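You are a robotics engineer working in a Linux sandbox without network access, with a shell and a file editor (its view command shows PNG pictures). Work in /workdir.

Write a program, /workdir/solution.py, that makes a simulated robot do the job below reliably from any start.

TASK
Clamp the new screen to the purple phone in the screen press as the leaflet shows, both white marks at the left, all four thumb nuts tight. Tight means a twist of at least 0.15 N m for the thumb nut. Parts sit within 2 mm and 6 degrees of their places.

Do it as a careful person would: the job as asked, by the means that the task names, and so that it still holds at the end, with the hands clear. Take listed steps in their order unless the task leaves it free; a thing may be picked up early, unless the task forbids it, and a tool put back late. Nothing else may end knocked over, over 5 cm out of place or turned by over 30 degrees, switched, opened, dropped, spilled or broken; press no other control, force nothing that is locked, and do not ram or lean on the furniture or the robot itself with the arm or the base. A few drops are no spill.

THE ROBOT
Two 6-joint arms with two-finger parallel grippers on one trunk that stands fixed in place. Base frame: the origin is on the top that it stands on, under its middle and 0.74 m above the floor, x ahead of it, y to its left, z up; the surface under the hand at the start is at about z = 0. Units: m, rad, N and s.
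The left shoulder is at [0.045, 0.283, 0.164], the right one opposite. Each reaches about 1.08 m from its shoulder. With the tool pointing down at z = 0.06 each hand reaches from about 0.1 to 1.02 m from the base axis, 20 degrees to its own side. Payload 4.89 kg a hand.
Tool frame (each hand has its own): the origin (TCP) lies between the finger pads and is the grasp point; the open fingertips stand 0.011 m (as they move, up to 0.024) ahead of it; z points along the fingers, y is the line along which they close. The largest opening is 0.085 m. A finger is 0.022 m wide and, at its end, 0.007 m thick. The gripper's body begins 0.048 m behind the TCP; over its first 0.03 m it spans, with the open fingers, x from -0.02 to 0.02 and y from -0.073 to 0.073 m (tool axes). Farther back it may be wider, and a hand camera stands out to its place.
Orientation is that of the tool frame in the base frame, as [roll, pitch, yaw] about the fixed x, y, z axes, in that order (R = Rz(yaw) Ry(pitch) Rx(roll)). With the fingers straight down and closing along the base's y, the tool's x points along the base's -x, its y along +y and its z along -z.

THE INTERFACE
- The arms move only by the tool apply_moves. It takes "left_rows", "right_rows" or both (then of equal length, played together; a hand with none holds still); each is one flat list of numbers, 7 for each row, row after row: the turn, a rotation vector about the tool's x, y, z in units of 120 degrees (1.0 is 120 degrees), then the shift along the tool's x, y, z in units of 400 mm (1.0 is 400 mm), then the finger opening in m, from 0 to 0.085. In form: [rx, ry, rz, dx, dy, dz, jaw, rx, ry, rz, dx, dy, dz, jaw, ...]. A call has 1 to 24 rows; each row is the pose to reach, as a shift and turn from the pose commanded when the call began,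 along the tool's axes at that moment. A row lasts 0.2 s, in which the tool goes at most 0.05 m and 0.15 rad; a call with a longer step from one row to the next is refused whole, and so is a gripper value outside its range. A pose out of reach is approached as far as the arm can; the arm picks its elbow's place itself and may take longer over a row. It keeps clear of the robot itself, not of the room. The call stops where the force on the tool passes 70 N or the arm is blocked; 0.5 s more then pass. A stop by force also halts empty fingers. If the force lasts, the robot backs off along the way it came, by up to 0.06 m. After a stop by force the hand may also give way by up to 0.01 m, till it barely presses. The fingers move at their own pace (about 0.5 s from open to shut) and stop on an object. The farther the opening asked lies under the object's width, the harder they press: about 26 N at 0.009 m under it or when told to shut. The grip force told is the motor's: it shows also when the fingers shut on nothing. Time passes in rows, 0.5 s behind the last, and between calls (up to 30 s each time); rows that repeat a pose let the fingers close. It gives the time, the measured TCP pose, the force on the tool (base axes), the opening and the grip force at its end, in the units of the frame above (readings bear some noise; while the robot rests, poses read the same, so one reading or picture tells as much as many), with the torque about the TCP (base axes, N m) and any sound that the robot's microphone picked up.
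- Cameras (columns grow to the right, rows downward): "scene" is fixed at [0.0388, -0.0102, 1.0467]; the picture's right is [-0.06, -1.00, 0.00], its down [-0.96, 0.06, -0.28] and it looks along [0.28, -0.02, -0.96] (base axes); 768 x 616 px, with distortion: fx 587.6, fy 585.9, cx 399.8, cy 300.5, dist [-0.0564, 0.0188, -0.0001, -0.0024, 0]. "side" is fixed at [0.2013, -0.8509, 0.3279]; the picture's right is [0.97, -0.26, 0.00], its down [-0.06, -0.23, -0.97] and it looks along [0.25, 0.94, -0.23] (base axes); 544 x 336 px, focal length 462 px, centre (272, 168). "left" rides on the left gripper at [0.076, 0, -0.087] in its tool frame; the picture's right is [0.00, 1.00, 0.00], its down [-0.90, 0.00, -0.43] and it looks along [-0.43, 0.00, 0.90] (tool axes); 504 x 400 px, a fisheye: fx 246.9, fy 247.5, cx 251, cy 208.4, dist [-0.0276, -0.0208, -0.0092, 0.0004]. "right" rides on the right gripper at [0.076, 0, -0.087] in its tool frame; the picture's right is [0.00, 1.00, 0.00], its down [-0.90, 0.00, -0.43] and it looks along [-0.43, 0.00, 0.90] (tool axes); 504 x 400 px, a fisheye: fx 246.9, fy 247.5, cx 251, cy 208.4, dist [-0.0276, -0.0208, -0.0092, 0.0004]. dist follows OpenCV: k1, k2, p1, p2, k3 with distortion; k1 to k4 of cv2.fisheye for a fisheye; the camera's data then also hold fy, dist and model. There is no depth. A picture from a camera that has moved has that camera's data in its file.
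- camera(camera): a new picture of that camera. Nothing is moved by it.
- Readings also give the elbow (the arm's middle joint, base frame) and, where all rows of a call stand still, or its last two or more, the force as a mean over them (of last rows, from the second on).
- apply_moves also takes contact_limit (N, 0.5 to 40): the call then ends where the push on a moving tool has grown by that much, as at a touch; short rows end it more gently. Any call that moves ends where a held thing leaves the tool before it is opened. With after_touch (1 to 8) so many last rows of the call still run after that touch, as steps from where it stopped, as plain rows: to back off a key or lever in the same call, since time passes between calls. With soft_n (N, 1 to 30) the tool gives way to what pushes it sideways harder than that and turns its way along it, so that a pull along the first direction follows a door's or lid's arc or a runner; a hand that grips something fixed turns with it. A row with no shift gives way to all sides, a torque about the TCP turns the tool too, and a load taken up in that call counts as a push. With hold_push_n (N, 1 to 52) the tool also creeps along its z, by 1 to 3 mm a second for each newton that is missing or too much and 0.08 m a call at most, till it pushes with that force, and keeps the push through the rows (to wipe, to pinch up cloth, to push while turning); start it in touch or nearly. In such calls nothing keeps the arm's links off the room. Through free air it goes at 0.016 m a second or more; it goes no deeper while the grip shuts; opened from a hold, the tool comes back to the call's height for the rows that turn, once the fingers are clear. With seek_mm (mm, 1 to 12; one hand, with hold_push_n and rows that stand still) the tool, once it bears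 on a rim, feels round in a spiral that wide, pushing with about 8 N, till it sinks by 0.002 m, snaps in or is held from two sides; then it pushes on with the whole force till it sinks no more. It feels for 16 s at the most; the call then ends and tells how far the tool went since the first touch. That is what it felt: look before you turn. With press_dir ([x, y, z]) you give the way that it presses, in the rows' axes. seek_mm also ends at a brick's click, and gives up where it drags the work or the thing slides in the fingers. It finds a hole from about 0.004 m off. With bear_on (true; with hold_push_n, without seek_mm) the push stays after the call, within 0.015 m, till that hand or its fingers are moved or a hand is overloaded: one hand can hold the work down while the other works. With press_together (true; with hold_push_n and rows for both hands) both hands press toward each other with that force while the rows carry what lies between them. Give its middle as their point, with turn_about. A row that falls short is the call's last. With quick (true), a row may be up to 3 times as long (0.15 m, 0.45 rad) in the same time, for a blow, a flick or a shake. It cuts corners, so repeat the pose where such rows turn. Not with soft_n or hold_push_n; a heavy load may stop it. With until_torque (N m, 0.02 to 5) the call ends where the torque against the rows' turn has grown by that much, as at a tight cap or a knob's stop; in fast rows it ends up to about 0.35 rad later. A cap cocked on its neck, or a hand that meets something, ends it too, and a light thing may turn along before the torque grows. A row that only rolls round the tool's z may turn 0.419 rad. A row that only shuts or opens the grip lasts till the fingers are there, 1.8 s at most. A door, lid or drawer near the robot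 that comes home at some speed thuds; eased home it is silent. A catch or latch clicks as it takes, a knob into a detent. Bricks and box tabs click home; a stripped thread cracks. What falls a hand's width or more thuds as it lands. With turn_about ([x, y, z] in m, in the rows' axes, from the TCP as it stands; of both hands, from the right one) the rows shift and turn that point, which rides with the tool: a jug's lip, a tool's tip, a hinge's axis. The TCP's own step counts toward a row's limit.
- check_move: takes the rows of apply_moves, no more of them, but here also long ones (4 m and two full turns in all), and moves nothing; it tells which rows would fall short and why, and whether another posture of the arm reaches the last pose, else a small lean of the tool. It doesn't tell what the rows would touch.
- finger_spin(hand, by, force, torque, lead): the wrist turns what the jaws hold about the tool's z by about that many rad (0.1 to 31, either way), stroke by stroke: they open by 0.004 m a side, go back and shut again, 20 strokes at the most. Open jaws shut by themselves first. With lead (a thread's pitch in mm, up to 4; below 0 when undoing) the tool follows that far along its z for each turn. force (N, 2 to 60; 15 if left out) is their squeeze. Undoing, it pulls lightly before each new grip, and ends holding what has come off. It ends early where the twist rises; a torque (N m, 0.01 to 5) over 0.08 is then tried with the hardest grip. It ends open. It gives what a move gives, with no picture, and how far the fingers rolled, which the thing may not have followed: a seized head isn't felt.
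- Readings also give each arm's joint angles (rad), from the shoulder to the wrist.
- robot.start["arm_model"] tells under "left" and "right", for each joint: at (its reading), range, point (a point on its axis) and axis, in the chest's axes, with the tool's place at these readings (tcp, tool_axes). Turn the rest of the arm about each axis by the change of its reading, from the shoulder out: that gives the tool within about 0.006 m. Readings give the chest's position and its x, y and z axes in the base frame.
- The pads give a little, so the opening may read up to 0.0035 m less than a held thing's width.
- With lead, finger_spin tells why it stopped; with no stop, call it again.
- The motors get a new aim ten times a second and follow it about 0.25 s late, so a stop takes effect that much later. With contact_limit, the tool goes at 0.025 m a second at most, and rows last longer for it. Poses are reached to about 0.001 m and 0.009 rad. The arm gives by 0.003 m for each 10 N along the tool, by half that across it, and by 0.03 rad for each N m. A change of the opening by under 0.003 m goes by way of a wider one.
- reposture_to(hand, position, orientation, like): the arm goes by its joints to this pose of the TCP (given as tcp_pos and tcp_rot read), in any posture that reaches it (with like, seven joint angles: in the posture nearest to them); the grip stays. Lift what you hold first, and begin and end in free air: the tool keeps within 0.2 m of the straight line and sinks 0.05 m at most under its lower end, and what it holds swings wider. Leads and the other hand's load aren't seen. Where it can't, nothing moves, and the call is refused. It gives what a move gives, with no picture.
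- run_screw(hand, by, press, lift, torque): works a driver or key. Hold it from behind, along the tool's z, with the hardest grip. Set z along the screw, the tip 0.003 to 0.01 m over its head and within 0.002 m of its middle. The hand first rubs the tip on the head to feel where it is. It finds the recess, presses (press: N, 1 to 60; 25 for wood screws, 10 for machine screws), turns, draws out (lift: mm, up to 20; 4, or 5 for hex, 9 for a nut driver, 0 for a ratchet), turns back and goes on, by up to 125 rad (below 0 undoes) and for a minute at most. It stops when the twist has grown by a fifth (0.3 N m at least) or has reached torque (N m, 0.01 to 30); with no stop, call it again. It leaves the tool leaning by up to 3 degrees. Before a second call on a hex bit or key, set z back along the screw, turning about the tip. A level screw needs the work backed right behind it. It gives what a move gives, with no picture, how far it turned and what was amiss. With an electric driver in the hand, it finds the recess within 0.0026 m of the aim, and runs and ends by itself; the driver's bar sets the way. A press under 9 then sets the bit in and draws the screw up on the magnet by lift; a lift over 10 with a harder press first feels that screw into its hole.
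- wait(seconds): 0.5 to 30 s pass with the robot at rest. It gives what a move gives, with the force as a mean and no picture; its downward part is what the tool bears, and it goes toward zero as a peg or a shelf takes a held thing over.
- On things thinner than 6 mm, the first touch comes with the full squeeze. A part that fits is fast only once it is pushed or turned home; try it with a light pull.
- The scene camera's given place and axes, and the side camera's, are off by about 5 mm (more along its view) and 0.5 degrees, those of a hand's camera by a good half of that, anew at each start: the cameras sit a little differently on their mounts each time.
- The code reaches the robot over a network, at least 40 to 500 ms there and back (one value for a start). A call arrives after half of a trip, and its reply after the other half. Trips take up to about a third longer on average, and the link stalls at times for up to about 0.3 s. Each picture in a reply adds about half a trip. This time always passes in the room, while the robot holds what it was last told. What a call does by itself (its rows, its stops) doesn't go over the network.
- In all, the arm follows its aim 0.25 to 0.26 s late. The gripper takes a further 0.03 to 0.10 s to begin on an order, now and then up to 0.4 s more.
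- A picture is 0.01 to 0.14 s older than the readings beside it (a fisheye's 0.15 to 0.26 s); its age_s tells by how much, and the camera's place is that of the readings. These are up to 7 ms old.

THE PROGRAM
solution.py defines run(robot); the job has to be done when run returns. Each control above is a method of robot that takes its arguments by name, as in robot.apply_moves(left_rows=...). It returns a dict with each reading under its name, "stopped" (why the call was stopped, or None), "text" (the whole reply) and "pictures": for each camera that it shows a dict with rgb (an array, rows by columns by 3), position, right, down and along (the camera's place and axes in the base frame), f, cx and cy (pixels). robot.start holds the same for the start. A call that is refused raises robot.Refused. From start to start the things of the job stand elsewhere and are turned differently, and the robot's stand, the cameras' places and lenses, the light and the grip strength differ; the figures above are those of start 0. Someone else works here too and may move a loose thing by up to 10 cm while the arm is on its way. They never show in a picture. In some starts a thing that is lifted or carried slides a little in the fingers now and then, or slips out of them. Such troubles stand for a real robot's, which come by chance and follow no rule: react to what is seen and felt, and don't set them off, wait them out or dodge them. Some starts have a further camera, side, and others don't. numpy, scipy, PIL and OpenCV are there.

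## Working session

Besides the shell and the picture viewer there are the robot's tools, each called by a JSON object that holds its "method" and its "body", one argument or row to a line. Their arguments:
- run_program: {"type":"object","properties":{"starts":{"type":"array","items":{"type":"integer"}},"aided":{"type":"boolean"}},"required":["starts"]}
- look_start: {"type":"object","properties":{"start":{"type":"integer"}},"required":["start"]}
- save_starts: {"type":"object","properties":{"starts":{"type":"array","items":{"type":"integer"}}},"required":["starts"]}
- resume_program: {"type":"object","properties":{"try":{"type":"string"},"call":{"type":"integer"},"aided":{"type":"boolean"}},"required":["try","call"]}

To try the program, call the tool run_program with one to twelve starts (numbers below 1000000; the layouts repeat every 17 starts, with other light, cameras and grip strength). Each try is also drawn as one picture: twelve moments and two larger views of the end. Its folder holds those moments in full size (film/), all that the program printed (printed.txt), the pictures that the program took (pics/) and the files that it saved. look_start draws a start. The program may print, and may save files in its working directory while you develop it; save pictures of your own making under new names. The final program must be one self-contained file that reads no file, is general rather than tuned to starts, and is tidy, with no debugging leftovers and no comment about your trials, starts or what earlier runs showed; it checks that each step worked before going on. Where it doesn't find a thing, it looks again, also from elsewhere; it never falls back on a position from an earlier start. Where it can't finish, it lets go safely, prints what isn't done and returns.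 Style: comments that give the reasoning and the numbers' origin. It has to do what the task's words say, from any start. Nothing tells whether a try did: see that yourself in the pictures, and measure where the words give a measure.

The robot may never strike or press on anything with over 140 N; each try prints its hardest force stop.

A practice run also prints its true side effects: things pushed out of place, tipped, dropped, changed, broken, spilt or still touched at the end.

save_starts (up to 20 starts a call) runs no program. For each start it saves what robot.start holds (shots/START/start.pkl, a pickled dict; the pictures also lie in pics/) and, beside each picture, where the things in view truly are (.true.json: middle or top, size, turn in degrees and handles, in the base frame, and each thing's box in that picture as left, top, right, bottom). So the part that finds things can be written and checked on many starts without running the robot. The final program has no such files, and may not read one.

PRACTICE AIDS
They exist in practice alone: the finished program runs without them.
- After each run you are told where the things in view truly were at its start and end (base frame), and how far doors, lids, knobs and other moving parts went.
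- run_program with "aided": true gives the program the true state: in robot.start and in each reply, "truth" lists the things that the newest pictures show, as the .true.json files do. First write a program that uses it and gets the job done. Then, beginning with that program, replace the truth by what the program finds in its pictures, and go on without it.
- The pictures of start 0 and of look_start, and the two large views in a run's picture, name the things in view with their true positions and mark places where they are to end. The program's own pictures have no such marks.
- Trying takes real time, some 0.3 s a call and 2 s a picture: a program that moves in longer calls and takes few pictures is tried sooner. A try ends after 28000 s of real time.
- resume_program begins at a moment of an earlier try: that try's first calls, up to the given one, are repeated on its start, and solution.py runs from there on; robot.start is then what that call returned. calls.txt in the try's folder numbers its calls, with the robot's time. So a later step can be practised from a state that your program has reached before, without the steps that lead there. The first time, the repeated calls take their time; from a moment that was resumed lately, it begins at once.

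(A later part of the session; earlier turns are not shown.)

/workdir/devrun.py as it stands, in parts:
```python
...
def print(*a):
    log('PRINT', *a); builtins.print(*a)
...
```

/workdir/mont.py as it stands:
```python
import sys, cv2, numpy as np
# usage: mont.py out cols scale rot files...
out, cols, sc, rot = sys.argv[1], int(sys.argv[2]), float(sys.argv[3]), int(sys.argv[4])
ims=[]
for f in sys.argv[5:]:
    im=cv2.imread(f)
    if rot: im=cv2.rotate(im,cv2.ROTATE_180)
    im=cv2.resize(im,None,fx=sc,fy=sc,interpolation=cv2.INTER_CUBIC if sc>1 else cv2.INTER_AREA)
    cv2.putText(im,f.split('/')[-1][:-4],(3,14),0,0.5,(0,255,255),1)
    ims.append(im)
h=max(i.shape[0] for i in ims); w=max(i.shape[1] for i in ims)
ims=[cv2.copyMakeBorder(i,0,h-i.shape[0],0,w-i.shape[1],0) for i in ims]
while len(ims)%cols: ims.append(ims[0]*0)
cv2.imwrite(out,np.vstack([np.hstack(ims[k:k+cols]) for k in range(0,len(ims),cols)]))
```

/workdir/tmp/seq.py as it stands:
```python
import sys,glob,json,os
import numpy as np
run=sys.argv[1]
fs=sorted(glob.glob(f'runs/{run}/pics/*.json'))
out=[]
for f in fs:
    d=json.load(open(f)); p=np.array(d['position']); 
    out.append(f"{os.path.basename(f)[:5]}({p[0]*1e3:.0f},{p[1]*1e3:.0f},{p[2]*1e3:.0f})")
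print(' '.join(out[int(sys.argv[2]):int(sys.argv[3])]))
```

{"method": "run_program", "body": {
  "starts": [119,120,122,126,128,121,123,125,127,129,131,133],
  "aided": false
}}

```text
start 119: the program ran to its end; ended at 1685 s after 547 calls; force stops 0; side effects: none; picture: runs/028_start119/film.png
truly, at the start (base frame, m): screen press middle [0.357, 0.058, 0.032], turned -98.0 degrees; screenless phone middle [0.288, 0.285, 0.016], turned -90.0 degrees; new screen middle [0.382, 0.285, 0.013], turned -90.0 degrees; silicone pad middle [0.288, -0.181, 0.014], turned -93.0 degrees; pressure plate middle [0.377, -0.175, 0.016], turned -92.0 degrees; clamp bar middle [0.166, 0.083, 0.005], turned 18.0 degrees; clamp bar middle [0.212, -0.143, 0.005], turned -1.0 degrees; rubber buffer middle [0.147, 0.26, 0.005], turned -9.0 degrees; rubber buffer middle [0.496, 0.398, 0.005], turned -124.0 degrees; rubber buffer middle [0.547, 0.281, 0.005], turned 107.0 degrees; rubber buffer middle [0.675, 0.285, 0.005], turned 6.0 degrees; thumb nut middle [0.473, -0.056, 0.007], turned -49.0 degrees; thumb nut middle [0.425, -0.07, 0.007], turned 1.0 degrees; thumb nut middle [0.485, -0.182, 0.007], turned 83.0 degrees; thumb nut middle [0.437, -0.314, 0.007], turned 161.0 degrees; lid middle [0.672, -0.32, 0.116], turned -94.0 degrees
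truly, at the end (base frame, m): screen press middle [0.351, 0.06, 0.032], turned -98.0 degrees; screenless phone middle [0.352, 0.06, 0.018], turned -98.0 degrees; new screen middle [0.351, 0.06, 0.021], turned -98.0 degrees; silicone pad middle [0.351, 0.059, 0.024], turned -98.0 degrees; pressure plate middle [0.35, 0.059, 0.03], turned -98.0 degrees; clamp bar middle [0.356, 0.095, 0.039], turned 82.0 degrees; clamp bar middle [0.345, 0.025, 0.039], turned 82.0 degrees; rubber buffer middle [0.311, 0.101, 0.049], turned -156.0 degrees; rubber buffer middle [0.402, 0.088, 0.049], turned -156.0 degrees; rubber buffer middle [0.3, 0.031, 0.049], turned 76.0 degrees; rubber buffer middle [0.392, 0.018, 0.049], turned -18.0 degrees; thumb nut middle [0.402, 0.089, 0.061], turned -128.0 degrees; thumb nut middle [0.391, 0.018, 0.061], turned -94.0 degrees; thumb nut middle [0.311, 0.102, 0.061], turned -33.0 degrees; thumb nut middle [0.3, 0.031, 0.061], turned 34.0 degrees; leaflet middle [0.618, 0.009, 0.133], turned -92.0 degrees
Done: the press is filled, and each nut stands a twist of 0.19 N m.

start 120: the program ran to its end; ended at 1666 s after 569 calls; force stops 0; side effects: none; picture: runs/028_start120/film.png
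truly, at the start (base frame, m): screen press middle [0.333, 0.008, 0.032], turned -87.0 degrees; screenless phone middle [0.239, 0.232, 0.016], turned -100.0 degrees; new screen middle [0.332, 0.235, 0.013], turned -90.0 degrees; silicone pad middle [0.238, -0.235, 0.014], turned -90.0 degrees; pressure plate middle [0.33, -0.238, 0.016], turned -93.0 degrees; clamp bar middle [0.121, 0.103, 0.005], turned 119.0 degrees; clamp bar middle [0.092, -0.04, 0.005], turned -169.0 degrees; rubber buffer middle [0.428, 0.141, 0.005], turned 85.0 degrees; rubber buffer middle [0.441, 0.035, 0.005], turned 169.0 degrees; rubber buffer middle [0.416, 0.202, 0.005], turned 154.0 degrees; rubber buffer middle [0.146, 0.02, 0.005], turned 64.0 degrees; thumb nut middle [0.435, -0.073, 0.007], turned -128.0 degrees; thumb nut middle [0.367, -0.126, 0.007], turned 90.0 degrees; thumb nut middle [0.41, -0.235, 0.007], turned 96.0 degrees; thumb nut middle [0.445, -0.138, 0.007], turned 52.0 degrees; leaflet middle [0.58, 0.043, 0.133], turned -90.0 degrees
truly, at the end (base frame, m): screen press middle [0.329, 0.003, 0.032], turned -87.0 degrees; screenless phone middle [0.33, 0.003, 0.018], turned -87.0 degrees; new screen middle [0.329, 0.003, 0.021], turned -87.0 degrees; silicone pad middle [0.329, 0.003, 0.024], turned 93.0 degrees; pressure plate middle [0.329, 0.004, 0.03], turned -87.0 degrees; clamp bar middle [0.327, 0.039, 0.039], turned 93.0 degrees; clamp bar middle [0.331, -0.032, 0.039], turned 93.0 degrees; rubber buffer middle [0.373, 0.041, 0.049], turned 70.0 degrees; rubber buffer middle [0.377, -0.03, 0.049], turned 163.0 degrees; rubber buffer middle [0.285, -0.035, 0.049], turned 131.0 degrees; rubber buffer middle [0.282, 0.037, 0.049], turned 43.0 degrees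; thumb nut middle [0.373, 0.042, 0.061], turned 161.0 degrees; thumb nut middle [0.281, 0.037, 0.061], turned -18.0 degrees; thumb nut middle [0.377, -0.03, 0.061], turned 27.0 degrees; thumb nut middle [0.285, -0.035, 0.061], turned -38.0 degrees; leaflet middle [0.58, 0.043, 0.133], turned -90.0 degrees
Done: the press is filled, and each nut stands a twist of 0.19 N m.

start 122: the program ran to its end; ended at 1610 s after 550 calls; force stops 0; side effects: none; picture: runs/028_start122/film.png
truly, at the start (base frame, m): screen press middle [0.365, 0.082, 0.032], turned -90.0 degrees; screenless phone middle [0.288, 0.285, 0.016], turned -90.0 degrees; new screen middle [0.382, 0.285, 0.013], turned -90.0 degrees; silicone pad middle [0.288, -0.185, 0.014], turned -90.0 degrees; pressure plate middle [0.382, -0.185, 0.016], turned -90.0 degrees; clamp bar middle [0.272, 0.412, 0.005], turned -78.0 degrees; clamp bar middle [0.136, 0.194, 0.005], turned -3.0 degrees; rubber buffer middle [0.509, 0.147, 0.005], turned -42.0 degrees; rubber buffer middle [0.488, 0.315, 0.005], turned 56.0 degrees; rubber buffer middle [0.232, 0.141, 0.005], turned 16.0 degrees; rubber buffer middle [0.467, 0.178, 0.005], turned -151.0 degrees; thumb nut middle [0.346, -0.052, 0.007], turned 71.0 degrees; thumb nut middle [0.44, -0.054, 0.007], turned -111.0 degrees; thumb nut middle [0.543, -0.233, 0.007], turned -127.0 degrees; thumb nut middle [0.494, -0.131, 0.007], turned 102.0 degrees; lid middle [0.671, -0.32, 0.116], turned -94.0 degrees
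truly, at the end (base frame, m): screen press middle [0.361, 0.08, 0.032], turned -91.0 degrees; screenless phone middle [0.362, 0.08, 0.018], turned -91.0 degrees; new screen middle [0.362, 0.08, 0.021], turned -91.0 degrees; silicone pad middle [0.362, 0.081, 0.024], turned -91.0 degrees; pressure plate middle [0.361, 0.081, 0.03], turned -91.0 degrees; clamp bar middle [0.362, 0.116, 0.039], turned 89.0 degrees; clamp bar middle [0.361, 0.045, 0.039], turned -91.0 degrees; rubber buffer middle [0.407, 0.044, 0.049], turned -47.0 degrees; rubber buffer middle [0.317, 0.118, 0.049], turned 29.0 degrees; rubber buffer middle [0.314, 0.045, 0.049], turned 37.0 degrees; rubber buffer middle [0.408, 0.116, 0.049], turned -175.0 degrees; thumb nut middle [0.315, 0.045, 0.061], turned -39.0 degrees; thumb nut middle [0.316, 0.117, 0.061], turned 174.0 degrees; thumb nut middle [0.407, 0.044, 0.061], turned 150.0 degrees; thumb nut middle [0.408, 0.116, 0.061], turned -149.0 degrees; wash bottle middle [0.65, 0.549, 0.105], turned -120.0 degrees
Trouble: the nut doesn't show in its place
Trouble: the nut is in its place after all
Done: the press is filled, and each nut stands a twist of 0.19 N m.

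start 126: the program ran to its end; ended at 1822 s after 585 calls; force stops 0; side effects: none; picture: runs/028_start126/film.png
truly, at the start (base frame, m): screen press middle [0.313, 0.382, 0.032], turned -73.0 degrees; screenless phone middle [0.238, 0.585, 0.016], turned -90.0 degrees; new screen middle [0.332, 0.585, 0.013], turned -90.0 degrees; silicone pad middle [0.239, 0.11, 0.014], turned -89.0 degrees; pressure plate middle [0.332, 0.115, 0.016], turned -90.0 degrees; clamp bar middle [0.399, 0.251, 0.005], turned 91.0 degrees; clamp bar middle [0.131, 0.264, 0.005], turned -94.0 degrees; rubber buffer middle [0.163, 0.677, 0.005], turned 55.0 degrees; rubber buffer middle [0.202, 0.719, 0.005], turned 106.0 degrees; rubber buffer middle [0.333, 0.734, 0.005], turned 31.0 degrees; rubber buffer middle [0.125, 0.54, 0.005], turned -145.0 degrees; thumb nut middle [0.435, 0.394, 0.007], turned -22.0 degrees; thumb nut middle [0.442, 0.202, 0.007], turned 15.0 degrees; thumb nut middle [0.54, 0.116, 0.007], turned -156.0 degrees; thumb nut middle [0.411, 0.127, 0.007], turned -82.0 degrees; lid middle [0.621, -0.02, 0.116], turned -94.0 degrees
truly, at the end (base frame, m): screen press middle [0.309, 0.379, 0.032], turned -75.0 degrees; screenless phone middle [0.31, 0.379, 0.018], turned -75.0 degrees; new screen middle [0.31, 0.379, 0.021], turned -75.0 degrees; silicone pad middle [0.309, 0.378, 0.024], turned -75.0 degrees; pressure plate middle [0.309, 0.379, 0.03], turned -75.0 degrees; clamp bar middle [0.299, 0.414, 0.039], turned -75.0 degrees; clamp bar middle [0.318, 0.345, 0.039], turned -75.0 degrees; rubber buffer middle [0.274, 0.333, 0.049], turned 59.0 degrees; rubber buffer middle [0.363, 0.357, 0.049], turned 17.0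 degrees; rubber buffer middle [0.256, 0.401, 0.049], turned 29.0 degrees; rubber buffer middle [0.344, 0.425, 0.049], turned -110.0 degrees; thumb nut middle [0.255, 0.402, 0.061], turned -64.0 degrees; thumb nut middle [0.344, 0.426, 0.061], turned -90.0 degrees; thumb nut middle [0.363, 0.356, 0.061], turned -116.0 degrees; thumb nut middle [0.274, 0.332, 0.061], turned -134.0 degrees; lid middle [0.621, -0.02, 0.116], turned -94.0 degrees
Done: the press is filled, and each nut stands a twist of 0.19 N m.

start 128: the program ran to its end; ended at 1862 s after 593 calls; force stops 0; side effects: none; picture: runs/028_start128/film.png
truly, at the start (base frame, m): screen press middle [0.32, 0.087, 0.032], turned -79.0 degrees; screenless phone middle [0.286, 0.273, 0.016], turned -91.0 degrees; new screen middle [0.382, 0.285, 0.013], turned -90.0 degrees; silicone pad middle [0.288, -0.183, 0.014], turned -96.0 degrees; pressure plate middle [0.382, -0.185, 0.016], turned -90.0 degrees; clamp bar middle [0.107, -0.073, 0.005], turned -73.0 degrees; clamp bar middle [0.252, -0.06, 0.005], turned -102.0 degrees; rubber buffer middle [0.329, 0.401, 0.005], turned 56.0 degrees; rubber buffer middle [0.259, 0.397, 0.005], turned -113.0 degrees; rubber buffer middle [0.468, -0.01, 0.005], turned -1.0 degrees; rubber buffer middle [0.178, 0.034, 0.005], turned -122.0 degrees; thumb nut middle [0.453, 0.086, 0.007], turned 174.0 degrees; thumb nut middle [0.471, -0.058, 0.007], turned -177.0 degrees; thumb nut middle [0.496, -0.204, 0.007], turned -135.0 degrees; thumb nut middle [0.539, -0.258, 0.007], turned -28.0 degrees; lid middle [0.672, -0.32, 0.116], turned -94.0 degrees
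truly, at the end (base frame, m): screen press middle [0.315, 0.085, 0.032], turned -78.0 degrees; screenless phone middle [0.315, 0.086, 0.018], turned -78.0 degrees; new screen middle [0.315, 0.086, 0.021], turned -78.0 degrees; silicone pad middle [0.315, 0.085, 0.024], turned -78.0 degrees; pressure plate middle [0.315, 0.085, 0.03], turned -78.0 degrees; clamp bar middle [0.322, 0.051, 0.039], turned -78.0 degrees; clamp bar middle [0.307, 0.12, 0.039], turned 102.0 degrees; rubber buffer middle [0.262, 0.111, 0.049], turned -5.0 degrees; rubber buffer middle [0.352, 0.129, 0.049], turned -12.0 degrees; rubber buffer middle [0.367, 0.06, 0.049], turned 3.0 degrees; rubber buffer middle [0.277, 0.041, 0.049], turned -123.0 degrees; thumb nut middle [0.367, 0.059, 0.061], turned 46.0 degrees; thumb nut middle [0.352, 0.13, 0.061], turned 96.0 degrees; thumb nut middle [0.277, 0.041, 0.061], turned 110.0 degrees; thumb nut middle [0.262, 0.111, 0.061], turned -95.0 degrees; leaflet middle [0.646, 0.05, 0.133], turned -91.0 degrees
Trouble: the bar doesn't show in its place
Done: the press is filled, and each nut stands a twist of 0.19 N m.

start 121: the program ran to its end; ended at 1850 s after 613 calls; force stops 0; side effects: none; picture: runs/028_start121/film.png
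truly, at the start (base frame, m): screen press middle [0.366, -0.036, 0.032], turned -70.0 degrees; screenless phone middle [0.288, 0.185, 0.016], turned -90.0 degrees; new screen middle [0.382, 0.185, 0.013], turned -90.0 degrees; silicone pad middle [0.286, -0.283, 0.014], turned -90.0 degrees; pressure plate middle [0.379, -0.278, 0.016], turned -88.0 degrees; clamp bar middle [0.159, 0.016, 0.005], turned -84.0 degrees; clamp bar middle [0.06, -0.159, 0.005], turned -135.0 degrees; rubber buffer middle [0.217, 0.179, 0.005], turned -109.0 degrees; rubber buffer middle [0.516, 0.099, 0.005], turned -170.0 degrees; rubber buffer middle [0.494, 0.303, 0.005], turned -129.0 degrees; rubber buffer middle [0.496, -0.156, 0.005], turned 54.0 degrees; thumb nut middle [0.492, -0.084, 0.007], turned 54.0 degrees; thumb nut middle [0.505, -0.202, 0.007], turned -122.0 degrees; thumb nut middle [0.511, -0.265, 0.007], turned 16.0 degrees; thumb nut middle [0.529, -0.383, 0.007], turned 8.0 degrees; lid middle [0.671, -0.42, 0.116], turned -94.0 degrees
truly, at the end (base frame, m): screen press middle [0.368, -0.035, 0.032], turned -64.0 degrees; screenless phone middle [0.368, -0.035, 0.018], turned -64.0 degrees; new screen middle [0.368, -0.035, 0.021], turned -64.0 degrees; silicone pad middle [0.369, -0.036, 0.024], turned 116.0 degrees; pressure plate middle [0.369, -0.035, 0.03], turned -64.0 degrees; clamp bar middle [0.383, -0.068, 0.039], turned 116.0 degrees; clamp bar middle [0.353, -0.004, 0.039], turned -64.0 degrees; rubber buffer middle [0.394, 0.016, 0.049], turned -123.0 degrees; rubber buffer middle [0.312, -0.023, 0.049], turned 159.0 degrees; rubber buffer middle [0.425, -0.047, 0.049], turned -162.0 degrees; rubber buffer middle [0.342, -0.087, 0.049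], turned 66.0 degrees; thumb nut middle [0.425, -0.048, 0.061], turned -60.0 degrees; thumb nut middle [0.311, -0.023, 0.061], turned 134.0 degrees; thumb nut middle [0.394, 0.017, 0.061], turned -80.0 degrees; thumb nut middle [0.342, -0.088, 0.061], turned 140.0 degrees; wash bottle middle [0.65, 0.449, 0.105], turned -120.0 degrees
Trouble: the pad slipped out of the fingers
Trouble: the fingers shut to 0.0000 m, which is not the width of the pad
Done: the press is filled, and each nut stands a twist of 0.19 N m.

start 123: the program ran to its end; ended at 1554 s after 532 calls; force stops 0; side effects: none; picture: runs/028_start123/film.png
truly, at the start (base frame, m): screen press middle [0.421, 0.355, 0.032], turned 170.0 degrees; screenless phone middle [0.288, 0.585, 0.016], turned -90.0 degrees; new screen middle [0.379, 0.586, 0.013], turned -90.0 degrees; silicone pad middle [0.287, 0.115, 0.014], turned -92.0 degrees; pressure plate middle [0.376, 0.116, 0.016], turned -90.0 degrees; clamp bar middle [0.208, 0.296, 0.005], turned -87.0 degrees; clamp bar middle [0.219, 0.179, 0.005], turned 174.0 degrees; rubber buffer middle [0.156, 0.521, 0.005], turned -25.0 degrees; rubber buffer middle [0.11, 0.6, 0.005], turned 177.0 degrees; rubber buffer middle [0.289, 0.49, 0.005], turned 135.0 degrees; rubber buffer middle [0.372, 0.227, 0.005], turned -160.0 degrees; thumb nut middle [0.501, 0.232, 0.007], turned -158.0 degrees; thumb nut middle [0.502, 0.175, 0.007], turned -59.0 degrees; thumb nut middle [0.476, 0.123, 0.007], turned 145.0 degrees; thumb nut middle [0.394, -0.059, 0.007], turned -48.0 degrees; lid middle [0.671, -0.02, 0.116], turned -94.0 degrees
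truly, at the end (base frame, m): screen press middle [0.412, 0.354, 0.032], turned -93.0 degrees; screenless phone middle [0.412, 0.355, 0.018], turned -93.0 degrees; new screen middle [0.412, 0.355, 0.021], turned -93.0 degrees; silicone pad middle [0.412, 0.354, 0.024], turned -92.0 degrees; pressure plate middle [0.412, 0.354, 0.03], turned -92.0 degrees; clamp bar middle [0.414, 0.39, 0.039], turned -93.0 degrees; clamp bar middle [0.409, 0.319, 0.039], turned -93.0 degrees; rubber buffer middle [0.368, 0.393, 0.049], turned 47.0 degrees; rubber buffer middle [0.364, 0.321, 0.049], turned -153.0 degrees; rubber buffer middle [0.459, 0.388, 0.049], turned 163.0 degrees; rubber buffer middle [0.456, 0.316, 0.049], turned -148.0 degrees; thumb nut middle [0.364, 0.321, 0.061], turned 118.0 degrees; thumb nut middle [0.459, 0.388, 0.061], turned -169.0 degrees; thumb nut middle [0.456, 0.316, 0.061], turned 36.0 degrees; thumb nut middle [0.367, 0.393, 0.061], turned -40.0 degrees; lid middle [0.671, -0.02, 0.116], turned -94.0 degrees
Done: the press is filled, and each nut stands a twist of 0.19 N m.

start 125: the program ran to its end; ended at 1572 s after 559 calls; force stops 0; side effects: none; picture: runs/028_start125/film.png
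truly, at the start (base frame, m): screen press middle [0.385, 0.097, 0.032], turned 91.0 degrees; screenless phone middle [0.288, 0.285, 0.016], turned -90.0 degrees; new screen middle [0.382, 0.285, 0.013], turned -90.0 degrees; silicone pad middle [0.291, -0.186, 0.014], turned -93.0 degrees; pressure plate middle [0.382, -0.185, 0.016], turned -90.0 degrees; clamp bar middle [0.185, -0.017, 0.005], turned 72.0 degrees; clamp bar middle [0.281, 0.076, 0.005], turned -167.0 degrees; rubber buffer middle [0.461, 0.323, 0.005], turned -161.0 degrees; rubber buffer middle [0.374, -0.036, 0.005], turned 121.0 degrees; rubber buffer middle [0.214, 0.115, 0.005], turned -178.0 degrees; rubber buffer middle [0.262, 0.173, 0.005], turned -17.0 degrees; thumb nut middle [0.49, 0.029, 0.007], turned 50.0 degrees; thumb nut middle [0.422, -0.037, 0.007], turned -29.0 degrees; thumb nut middle [0.508, -0.069, 0.007], turned -136.0 degrees; thumb nut middle [0.319, -0.325, 0.007], turned -89.0 degrees; lid middle [0.671, -0.32, 0.116], turned -94.0 degrees
truly, at the end (base frame, m): screen press middle [0.359, 0.096, 0.032], turned -92.0 degrees; screenless phone middle [0.359, 0.095, 0.018], turned -92.0 degrees; new screen middle [0.359, 0.095, 0.021], turned -92.0 degrees; silicone pad middle [0.358, 0.096, 0.024], turned -92.0 degrees; pressure plate middle [0.359, 0.096, 0.03], turned -92.0 degrees; clamp bar middle [0.358, 0.06, 0.039], turned 88.0 degrees; clamp bar middle [0.36, 0.131, 0.039], turned -92.0 degrees; rubber buffer middle [0.406, 0.13, 0.049], turned 173.0 degrees; rubber buffer middle [0.403, 0.058, 0.049], turned 142.0 degrees; rubber buffer middle [0.312, 0.061, 0.049], turned 170.0 degrees; rubber buffer middle [0.315, 0.133, 0.049], turned -27.0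 degrees; thumb nut middle [0.406, 0.13, 0.061], turned -23.0 degrees; thumb nut middle [0.403, 0.058, 0.061], turned 166.0 degrees; thumb nut middle [0.314, 0.133, 0.061], turned 114.0 degrees; thumb nut middle [0.311, 0.061, 0.061], turned -167.0 degrees; leaflet middle [0.644, 0.043, 0.133], turned -90.0 degrees
Trouble: the pad slipped out of the fingers
Trouble: the pad is in its place after all
Done: the press is filled, and each nut stands a twist of 0.19 N m.

start 127: the program ran to its end; ended at 1701 s after 591 calls; force stops 0; side effects: none; picture: runs/028_start127/film.png
truly, at the start (base frame, m): screen press middle [0.361, 0.06, 0.032], turned 74.0 degrees; screenless phone middle [0.291, 0.289, 0.016], turned -86.0 degrees; new screen middle [0.382, 0.285, 0.013], turned -90.0 degrees; silicone pad middle [0.289, -0.19, 0.014], turned -94.0 degrees; pressure plate middle [0.382, -0.185, 0.016], turned -90.0 degrees; clamp bar middle [0.153, 0.012, 0.005], turned 27.0 degrees; clamp bar middle [0.225, -0.072, 0.005], turned 180.0 degrees; rubber buffer middle [0.542, 0.316, 0.005], turned -137.0 degrees; rubber buffer middle [0.488, 0.313, 0.005], turned -70.0 degrees; rubber buffer middle [0.165, 0.199, 0.005], turned -8.0 degrees; rubber buffer middle [0.217, 0.126, 0.005], turned -128.0 degrees; thumb nut middle [0.482, 0.059, 0.007], turned -167.0 degrees; thumb nut middle [0.452, -0.086, 0.007], turned 129.0 degrees; thumb nut middle [0.469, -0.178, 0.007], turned -135.0 degrees; thumb nut middle [0.495, -0.277, 0.007], turned -163.0 degrees; lid middle [0.671, -0.32, 0.116], turned -94.0 degrees
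truly, at the end (base frame, m): screen press middle [0.344, 0.063, 0.032], turned -88.0 degrees; screenless phone middle [0.344, 0.063, 0.018], turned -88.0 degrees; new screen middle [0.345, 0.063, 0.021], turned -88.0 degrees; silicone pad middle [0.345, 0.062, 0.024], turned -88.0 degrees; pressure plate middle [0.345, 0.062, 0.03], turned -88.0 degrees; clamp bar middle [0.343, 0.099, 0.039], turned 92.0 degrees; clamp bar middle [0.346, 0.027, 0.039], turned -88.0 degrees; rubber buffer middle [0.389, 0.1, 0.049], turned 179.0 degrees; rubber buffer middle [0.392, 0.029, 0.049], turned -112.0 degrees; rubber buffer middle [0.299, 0.026, 0.049], turned 62.0 degrees; rubber buffer middle [0.298, 0.097, 0.049], turned -125.0 degrees; thumb nut middle [0.297, 0.098, 0.061], turned 70.0 degrees; thumb nut middle [0.299, 0.026, 0.061], turned 27.0 degrees; thumb nut middle [0.391, 0.029, 0.061], turned 112.0 degrees; thumb nut middle [0.389, 0.1, 0.061], turned 78.0 degrees; leaflet middle [0.641, 0.05, 0.133], turned -90.0 degrees
Done: the press is filled, and each nut stands a twist of 0.19 N m.

start 129: the program ran to its end; ended at 1650 s after 550 calls; force stops 0; side effects: none; picture: runs/028_start129/film.png
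truly, at the start (base frame, m): screen press middle [0.31, 0.0, 0.032], turned -90.0 degrees; screenless phone middle [0.234, 0.239, 0.016], turned -86.0 degrees; new screen middle [0.332, 0.235, 0.013], turned -90.0 degrees; silicone pad middle [0.238, -0.235, 0.014], turned -90.0 degrees; pressure plate middle [0.332, -0.24, 0.016], turned -93.0 degrees; clamp bar middle [0.166, -0.064, 0.005], turned 1.0 degrees; clamp bar middle [0.458, 0.035, 0.005], turned 175.0 degrees; rubber buffer middle [0.358, 0.345, 0.005], turned -4.0 degrees; rubber buffer middle [0.415, 0.25, 0.005], turned 23.0 degrees; rubber buffer middle [0.459, 0.231, 0.005], turned 90.0 degrees; rubber buffer middle [0.411, 0.055, 0.005], turned 91.0 degrees; thumb nut middle [0.435, -0.086, 0.007], turned -80.0 degrees; thumb nut middle [0.434, -0.143, 0.007], turned -83.0 degrees; thumb nut middle [0.46, -0.215, 0.007], turned 89.0 degrees; thumb nut middle [0.425, -0.379, 0.007], turned 19.0 degrees; lid middle [0.622, -0.37, 0.116], turned -94.0 degrees
truly, at the end (base frame, m): screen press middle [0.306, -0.001, 0.032], turned -89.0 degrees; screenless phone middle [0.306, -0.001, 0.018], turned -89.0 degrees; new screen middle [0.306, -0.002, 0.021], turned -89.0 degrees; silicone pad middle [0.305, -0.001, 0.024], turned 91.0 degrees; pressure plate middle [0.305, -0.001, 0.03], turned -88.0 degrees; clamp bar middle [0.306, -0.038, 0.039], turned -89.0 degrees; clamp bar middle [0.305, 0.034, 0.039], turned -89.0 degrees; rubber buffer middle [0.35, 0.035, 0.049], turned -21.0 degrees; rubber buffer middle [0.259, 0.033, 0.049], turned 69.0 degrees; rubber buffer middle [0.261, -0.038, 0.049], turned 69.0 degrees; thumb nut middle [0.351, 0.036, 0.061], turned 168.0 degrees; thumb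 nut middle [0.261, -0.039, 0.061], turned 127.0 degrees; thumb nut middle [0.353, -0.036, 0.061], turned -6.0 degrees; thumb nut middle [0.259, 0.033, 0.061], turned -38.0 degrees; wash bottle middle [0.599, 0.499, 0.105], turned -120.0 degrees; leaflet middle [0.601, 0.02, 0.133], turned -91.0 degrees
Done: the press is filled, and each nut stands a twist of 0.19 N m.

start 131: the program ran to its end; ended at 1641 s after 581 calls; force stops 0; side effects: none; picture: runs/028_start131/film.png
truly, at the start (base frame, m): screen press middle [0.286, 0.135, 0.032], turned -92.0 degrees; screenless phone middle [0.236, 0.332, 0.016], turned -91.0 degrees; new screen middle [0.332, 0.335, 0.013], turned -90.0 degrees; silicone pad middle [0.238, -0.135, 0.014], turned -90.0 degrees; pressure plate middle [0.332, -0.135, 0.016], turned -90.0 degrees; clamp bar middle [0.26, 0.463, 0.005], turned -43.0 degrees; clamp bar middle [0.124, 0.171, 0.005], turned 60.0 degrees; rubber buffer middle [0.406, 0.232, 0.005], turned 170.0 degrees; rubber buffer middle [0.39, 0.033, 0.005], turned -93.0 degrees; rubber buffer middle [0.464, 0.1, 0.005], turned -154.0 degrees; rubber buffer middle [0.393, 0.298, 0.005], turned 119.0 degrees; thumb nut middle [0.451, 0.139, 0.007], turned 89.0 degrees; thumb nut middle [0.445, 0.049, 0.007], turned -8.0 degrees; thumb nut middle [0.434, -0.053, 0.007], turned -75.0 degrees; thumb nut middle [0.419, -0.215, 0.007], turned 123.0 degrees; lid middle [0.621, -0.27, 0.116], turned -94.0 degrees
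truly, at the end (base frame, m): screen press middle [0.281, 0.138, 0.032], turned -93.0 degrees; screenless phone middle [0.281, 0.139, 0.018], turned -93.0 degrees; new screen middle [0.281, 0.138, 0.021], turned -93.0 degrees; silicone pad middle [0.281, 0.138, 0.024], turned -93.0 degrees; pressure plate middle [0.281, 0.139, 0.03], turned -93.0 degrees; clamp bar middle [0.283, 0.174, 0.039], turned -93.0 degrees; clamp bar middle [0.28, 0.103, 0.039], turned 87.0 degrees; rubber buffer middle [0.237, 0.176, 0.049], turned 162.0 degrees; rubber buffer middle [0.325, 0.101, 0.049], turned -103.0 degrees; rubber buffer middle [0.233, 0.105, 0.049], turned -159.0 degrees; rubber buffer middle [0.329, 0.171, 0.049], turned 80.0 degrees; thumb nut middle [0.329, 0.172, 0.061], turned -43.0 degrees; thumb nut middle [0.233, 0.105, 0.061], turned -126.0 degrees; thumb nut middle [0.237, 0.176, 0.061], turned -175.0 degrees; thumb nut middle [0.325, 0.1, 0.061], turned 20.0 degrees; leaflet middle [0.591, 0.1, 0.133], turned -90.0 degrees
Trouble: the fingers shut to 0.0000 m, which is not the width of the bar
Done: the press is filled, and each nut stands a twist of 0.19 N m.

start 133: the program ran to its end; ended at 1571 s after 569 calls; force stops 0; side effects: none; picture: runs/028_start133/film.png
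truly, at the start (base frame, m): screen press middle [0.32, 0.071, 0.032], turned -105.0 degrees; screenless phone middle [0.289, 0.277, 0.016], turned -89.0 degrees; new screen middle [0.382, 0.285, 0.013], turned -90.0 degrees; silicone pad middle [0.288, -0.185, 0.014], turned -90.0 degrees; pressure plate middle [0.382, -0.185, 0.016], turned -90.0 degrees; clamp bar middle [0.162, 0.221, 0.005], turned 162.0 degrees; clamp bar middle [0.123, -0.021, 0.005], turned 136.0 degrees; rubber buffer middle [0.415, 0.203, 0.007], turned -39.0 degrees; rubber buffer middle [0.135, 0.332, 0.005], turned -153.0 degrees; rubber buffer middle [0.164, 0.129, 0.005], turned -18.0 degrees; rubber buffer middle [0.466, 0.153, 0.005], turned -77.0 degrees; thumb nut middle [0.473, 0.016, 0.007], turned 63.0 degrees; thumb nut middle [0.42, -0.062, 0.007], turned 21.0 degrees; thumb nut middle [0.484, -0.062, 0.007], turned -67.0 degrees; thumb nut middle [0.485, -0.187, 0.007], turned 84.0 degrees; lid middle [0.672, -0.32, 0.116], turned -94.0 degrees
truly, at the end (base frame, m): screen press middle [0.314, 0.075, 0.032], turned -105.0 degrees; new screen middle [0.315, 0.074, 0.021], turned -105.0 degrees; silicone pad middle [0.314, 0.074, 0.024], turned -105.0 degrees; pressure plate middle [0.314, 0.074, 0.03], turned -105.0 degrees; clamp bar middle [0.323, 0.109, 0.039], turned 75.0 degrees; clamp bar middle [0.306, 0.04, 0.039], turned -105.0 degrees; rubber buffer middle [0.279, 0.121, 0.049], turned 173.0 degrees; rubber buffer middle [0.261, 0.052, 0.049], turned -9.0 degrees; thumb nut middle [0.349, 0.028, 0.061], turned -115.0 degrees; thumb nut middle [0.279, 0.121, 0.061], turned -95.0 degrees; thumb nut middle [0.368, 0.097, 0.061], turned 20.0 degrees; thumb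 nut middle [0.261, 0.052, 0.061], turned 171.0 degrees; leaflet middle [0.63, 0.078, 0.133], turned -91.0 degrees
Done: the press is filled, and each nut stands a twist of 0.19 N m.
```

```bash
cd /workdir && cmp solution.py runs/028_start133/solution.py && cmp solution.py tmp/solution_028.py && echo same && cat > tmp/end28.py <<'EOF'
import numpy as np
# press; marked slabs; pad and plate; bars; buffers; nuts -- end truth of batch 028
E={
119:((.351,.06,-98),[(.352,.06,-98),(.351,.06,-98)],[(.351,.059,-98),(.35,.059,-98)],[(.356,.095,82),(.345,.025,82)],[(.311,.101),(.402,.088),(.3,.031),(.392,.018)],[(.402,.089),(.391,.018),(.311,.102),(.3,.031)]),
120:((.329,.003,-87),[(.33,.003,-87),(.329,.003,-87)],[(.329,.003,93),(.329,.004,-87)],[(.327,.039,93),(.331,-.032,93)],[(.373,.041),(.377,-.03),(.285,-.035),(.282,.037)],[(.373,.042),(.281,.037),(.377,-.03),(.285,-.035)]),
122:((.361,.08,-91),[(.362,.08,-91),(.362,.08,-91)],[(.362,.081,-91),(.361,.081,-91)],[(.362,.116,89),(.361,.045,-91)],[(.407,.044),(.317,.118),(.314,.045),(.408,.116)],[(.315,.045),(.316,.117),(.407,.044),(.408,.116)]),
126:((.309,.379,-75),[(.31,.379,-75),(.31,.379,-75)],[(.309,.378,-75),(.309,.379,-75)],[(.299,.414,-75),(.318,.345,-75)],[(.274,.333),(.363,.357),(.256,.401),(.344,.425)],[(.255,.402),(.344,.426),(.363,.356),(.274,.332)]),
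128:((.315,.085,-78),[(.315,.086,-78),(.315,.086,-78)],[(.315,.085,-78),(.315,.085,-78)],[(.322,.051,-78),(.307,.12,102)],[(.262,.111),(.352,.129),(.367,.06),(.277,.041)],[(.367,.059),(.352,.13),(.277,.041),(.262,.111)]),
121:((.368,-.035,-64),[(.368,-.035,-64),(.368,-.035,-64)],[(.369,-.036,116),(.369,-.035,-64)],[(.383,-.068,116),(.353,-.004,-64)],[(.394,.016),(.312,-.023),(.425,-.047),(.342,-.087)],[(.425,-.048),(.311,-.023),(.394,.017),(.342,-.088)]),
123:((.412,.354,-93),[(.412,.355,-93),(.412,.355,-93)],[(.412,.354,-92),(.412,.354,-92)],[(.414,.39,-93),(.409,.319,-93)],[(.368,.393),(.364,.321),(.459,.388),(.456,.316)],[(.364,.321),(.459,.388),(.456,.316),(.367,.393)]),
125:((.359,.096,-92),[(.359,.095,-92),(.359,.095,-92)],[(.358,.096,-92),(.359,.096,-92)],[(.358,.06,88),(.36,.131,-92)],[(.406,.13),(.403,.058),(.312,.061),(.315,.133)],[(.406,.13),(.403,.058),(.314,.133),(.311,.061)]),
127:((.344,.063,-88),[(.344,.063,-88),(.345,.063,-88)],[(.345,.062,-88),(.345,.062,-88)],[(.343,.099,92),(.346,.027,-88)],[(.389,.1),(.392,.029),(.299,.026),(.298,.097)],[(.297,.098),(.299,.026),(.391,.029),(.389,.1)]),
129:((.306,-.001,-89),[(.306,-.001,-89),(.306,-.002,-89)],[(.305,-.001,91),(.305,-.001,-88)],[(.306,-.038,-89),(.305,.034,-89)],[(.35,.035),(.259,.033),(.261,-.038)],[(.351,.036),(.261,-.039),(.353,-.036),(.259,.033)]),
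131:((.281,.138,-93),[(.281,.139,-93),(.281,.138,-93)],[(.281,.138,-93),(.281,.139,-93)],[(.283,.174,-93),(.28,.103,87)],[(.237,.176),(.325,.101),(.233,.105),(.329,.171)],[(.329,.172),(.233,.105),(.237,.176),(.325,.1)]),
133:((.314,.075,-105),[(.315,.074,-105)],[(.314,.074,-105),(.314,.074,-105)],[(.323,.109,75),(.306,.04,-105)],[(.279,.121),(.261,.052)],[(.349,.028),(.279,.121),(.368,.097),(.261,.052)])}
for s,(p,mk,rest,bars,bufs,nuts) in E.items():
    a=np.radians(p[2]); R=np.array([[np.cos(a),-np.sin(a)],[np.sin(a),np.cos(a)]])
    off=lambda L,t: 1e3*max(np.linalg.norm(abs((np.array(q[:2])-p[:2])@R)-t) for q in L)
    print(s,'mm: slabs %.1f bars %.1f buffers %.1f nuts %.1f'%(off(mk+rest,[0,0]),off(bars,[.036,0]),off(bufs,[.036,.046]),off(nuts,[.036,.046])),
      'deg: marked',max(abs((q[2]-p[2]+180)%360-180) for q in mk),'rest',max(abs((q[2]-p[2]+90)%180-90) for q in rest+bars),'listed',len(mk+rest+bars+bufs+nuts))
EOF
python3 tmp/end28.py; for s in 129 133; do echo $s; python3 tmp/seq.py 028_start$s 6 200; done; echo 128; python3 tmp/seq.py 028_start128 22 48
```

```text
same
119 mm: slabs 1.4 bars 1.2 buffers 1.3 nuts 0.5 deg: marked 0 rest 0 listed 14
120 mm: slabs 1.0 bars 1.0 buffers 0.9 nuts 0.6 deg: marked 0 rest 0 listed 14
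122 mm: slabs 1.4 bars 1.2 buffers 1.8 nuts 1.0 deg: marked 0 rest 0 listed 14
126 mm: slabs 1.0 bars 0.8 buffers 1.1 nuts 0.3 deg: marked 0 rest 0 listed 14
128 mm: slabs 1.0 bars 1.3 buffers 0.9 nuts 0.9 deg: marked 0 rest 0 listed 14
121 mm: slabs 1.4 bars 1.6 buffers 1.6 nuts 0.8 deg: marked 0 rest 0 listed 14
123 mm: slabs 1.0 bars 1.5 buffers 0.9 nuts 1.1 deg: marked 0 rest 1 listed 14
125 mm: slabs 1.0 bars 1.0 buffers 0.9 nuts 1.0 deg: marked 0 rest 0 listed 14
127 mm: slabs 1.4 bars 0.7 buffers 1.3 nuts 0.7 deg: marked 0 rest 0 listed 14
129 mm: slabs 1.0 bars 1.2 buffers 1.6 nuts 1.3 deg: marked 0 rest 1 listed 13
131 mm: slabs 1.0 bars 1.3 buffers 1.4 nuts 0.6 deg: marked 0 rest 0 listed 14
133 mm: slabs 1.4 bars 1.3 buffers 0.8 nuts 0.9 deg: marked 0 rest 0 listed 11
129
009_r(450,-340,486) 013_l(255,52,205) 017_l(358,51,210) 022_l(252,-57,206) 029_r(259,-51,205) 033_r(364,-54,207) 038_r(256,56,207) 043_l(246,122,171) 057_l(241,141,95) 065_l(311,-96,156) 069_l(308,-96,124) 081_l(309,-98,174) 085_l(325,157,200) 094_l(332,160,116) 101_l(310,-74,178) 105_l(311,-76,145) 117_l(310,-76,202) 120_l(309,-76,202) 125_r(232,-110,177) 132_r(238,-136,94) 141_r(310,-97,155) 144_r(310,-96,122) 152_r(308,-96,176) 155_r(331,-319,202) 163_r(329,-315,119) 170_r(310,-77,178) 173_r(311,-74,148) 183_r(312,-74,203) 186_r(166,-142,202) 196_r(167,-138,114) 202_r(234,-33,186) 210_r(234,-35,201) 213_r(446,-40,203) 222_r(450,-38,114) 229_r(385,37,186) 238_r(384,36,202) 242_l(468,193,199) 250_l(469,197,114) 259_l(356,-40,186) 267_l(355,-39,202) 271_l(389,201,203) 278_l(389,204,113) 285_l(188,35,183) 292_l(187,37,202) 295_l(302,291,204) 302_l(305,292,114) 308_l(279,-34,182) 319_l(279,-35,201) 322_l(343,24,204) 328_l(341,27,112) 335_l(188,-35,183) 342_l(188,-34,201) 345_l(383,-216,201) 352_l(385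,-216,113) 358_l(280,-33,186) 369_l(296,10,202) 372_l(382,-89,202) 378_l(380,-88,113) 384_l(226,30,184) 393_l(275,42,200) 397_l(435,-8,202) 406_l(436,-9,113) 412_l(356,115,186) 421_l(398,100,202) 425_r(451,-451,200) 433_r(454,-448,114) 440_r(339,38,188) 449_r(200,81,201) 452_r(206,90,202) 461_r(282,-7,202) 471_r(323,-32,202) 481_r(216,-98,203) 492_r(234,-35,200) 502_r(302,-90,205) 512_r(301,-19,201) 521_r(220,25,202) 530_r(188,64,200) 540_r(282,-8,201) 550_r(280,66,200) 558_r(186,-22,204) 567_r(182,34,202) 575_r(284,-5,200) 586_r(279,65,202) 594_r(200,6,203)
133
013_l(369,119,207) 018_r(268,14,206) 022_r(371,18,208) 027_r(265,124,206) 032_l(290,351,202) 041_l(288,353,118) 050_l(340,144,180) 053_l(338,144,148) 063_l(338,143,201) 067_l(381,362,204) 077_l(382,361,116) 084_l(342,144,177) 088_l(338,145,144) 098_l(339,143,204) 101_l(339,144,202) 105_r(280,-115,202) 114_r(289,-109,117) 122_r(338,143,180) 125_r(339,144,144) 133_r(338,144,201) 136_r(383,-111,202) 145_r(381,-110,119) 152_r(339,145,179) 155_r(340,143,146) 163_r(338,142,202) 167_r(124,-23,219) 174_r(108,-38,134) 182_r(330,30,207) 190_r(333,30,219) 196_l(171,249,221) 206_l(176,265,134) 214_l(372,94,205) 223_l(374,93,220) 226_l(232,98,204) 234_l(233,100,113) 240_l(338,27,184) 249_l(340,27,202) 252_l(413,224,219) 271_l(468,96,201) 277_l(472,98,112) 283_l(407,79,184) 292_l(409,78,202) 297_l(286,177,120) 304_l(224,241,32) 310_l(318,-4,105) 320_l(315,-9,121) 324_l(517,98,203) 331_l(520,98,114) 338_l(428,38,185) 346_l(429,38,200) 349_l(530,-40,202) 359_l(525,-37,114) 365_l(374,-48,186) 376_l(383,95,202) 380_l(413,-34,200) 387_l(414,-33,114) 393_l(299,111,184) 404_l(328,153,204) 407_l(482,-106,204) 415_l(484,-111,114) 421_l(248,121,186) 434_l(293,117,202) 437_l(455,8,204) 445_l(450,8,115) 451_l(303,192,188) 460_l(343,166,202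) 463_l(350,157,201) 472_l(336,99,200) 484_l(293,117,203) 494_l(198,87,202) 506_l(242,185,199) 515_l(332,100,199) 523_l(360,174,203) 532_l(194,89,206) 541_l(205,110,201) 552_l(277,34,203) 564_l(360,173,200) 573_l(337,43,202) 582_l(270,195,200) 594_l(388,97,206) 605_l(414,159,201) 615_l(332,73,202)
128
115_r(294,-106,117) 123_r(303,164,178) 127_r(304,163,144) 136_r(305,164,202) 139_r(384,-108,202) 146_r(381,-108,120) 153_r(305,162,181) 156_r(304,161,148) 164_r(304,163,201) 167_r(55,-82,202) 174_r(58,-87,113) 180_r(275,44,184) 190_r(277,42,200) 194_r(200,-48,203) 201_r(177,-45,113) 208_r(236,108,184) 217_r(242,110,204) 220_r(236,124,206) 223_r(312,47,207) 228_r(312,200,206) 255_l(138,197,208) 258_l(215,120,205) 263_l(63,122,208) 273_l(63,122,114) 280_l(236,108,186) 289_l(240,108,202)
```

View /workdir/runs/028_start133/film.png

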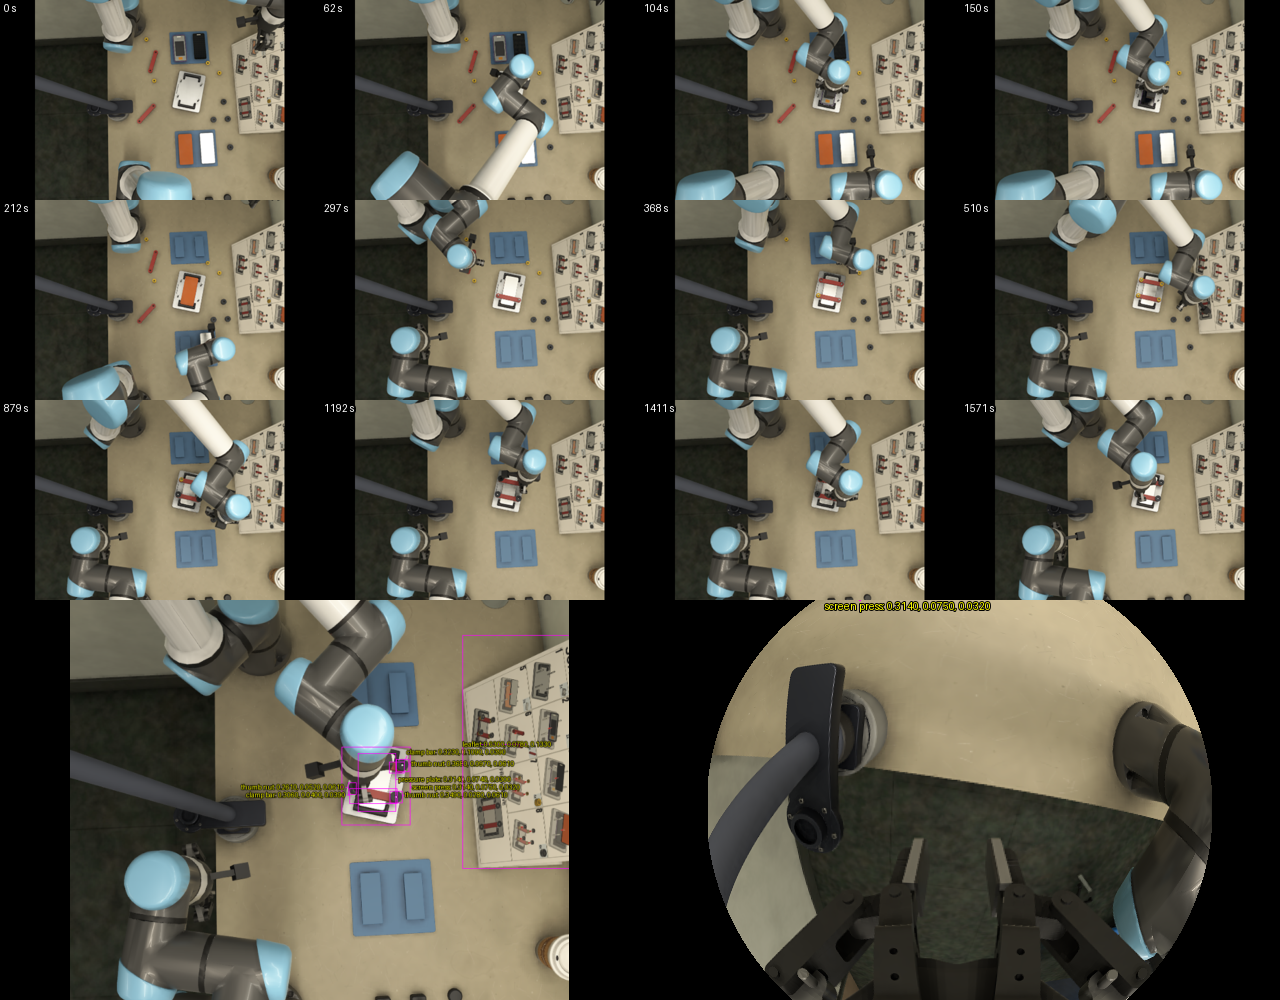

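```bash
cd /workdir && python3 mont.py tmp/a.png 3 0.9 0 runs/028_start133/pics/{063,101,346}_left.png runs/028_start129/pics/342_left.png runs/028_start128/pics/{217,223}_right.png; for s in 121 125; do echo $s; python3 tmp/seq.py 028_start$s 16 46; done; echo 131; python3 tmp/seq.py 028_start131 28 44
```

```text
121
075_r(382,261,117) 082_r(340,35,179) 086_r(340,35,145) 104_r(339,33,201) 107_r(339,35,201) 111_r(285,-160,176) 119_r(285,-186,95) 127_r(286,-111,207) 130_r(361,-188,207) 135_r(361,-34,207) 147_r(265,-76,206) 150_r(187,-153,207) 153_r(263,-228,207) 165_r(239,-136,207) 168_r(316,-213,206) 173_r(315,-61,207) 196_r(288,-361,206) 199_r(210,-287,207) 203_r(288,-211,207) 209_r(288,-211,118) 216_r(341,35,176) 219_r(340,36,145) 229_r(342,35,202) 232_r(380,-200,198) 239_r(375,-202,119) 246_r(341,35,180) 249_r(339,34,146) 259_r(341,34,202) 262_r(5,-106,201) 269_r(6,-105,115)
125
082_l(385,173,179) 086_l(384,174,147) 095_l(386,174,202) 098_l(376,358,203) 105_l(382,361,117) 112_l(384,175,177) 115_l(387,174,144) 127_l(386,173,200) 131_l(385,174,203) 134_r(290,-262,202) 141_r(287,-261,118) 149_r(382,22,177) 152_r(381,22,145) 158_r(383,22,207) 162_r(310,98,208) 166_r(461,98,207) 170_r(386,-261,200) 176_r(383,-260,119) 183_r(359,24,178) 186_r(360,24,149) 195_r(360,24,202) 198_r(255,-37,202) 205_r(258,-39,113) 211_r(438,59,185) 222_r(440,61,202) 225_r(286,22,201) 232_r(287,23,114) 238_r(416,133,186) 246_r(416,134,202) 249_l(429,393,202)
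131
154_l(284,60,179) 157_l(282,59,147) 168_l(283,60,202) 171_l(105,182,221) 179_l(84,194,133) 187_l(238,100,205) 197_l(239,102,221) 200_l(288,486,227) 212_l(255,460,228) 215_l(397,462,175) 220_l(257,466,228) 223_l(218,522,206) 226_l(295,598,206) 231_l(295,446,207) 239_l(262,488,134) 246_l(240,172,206)
```

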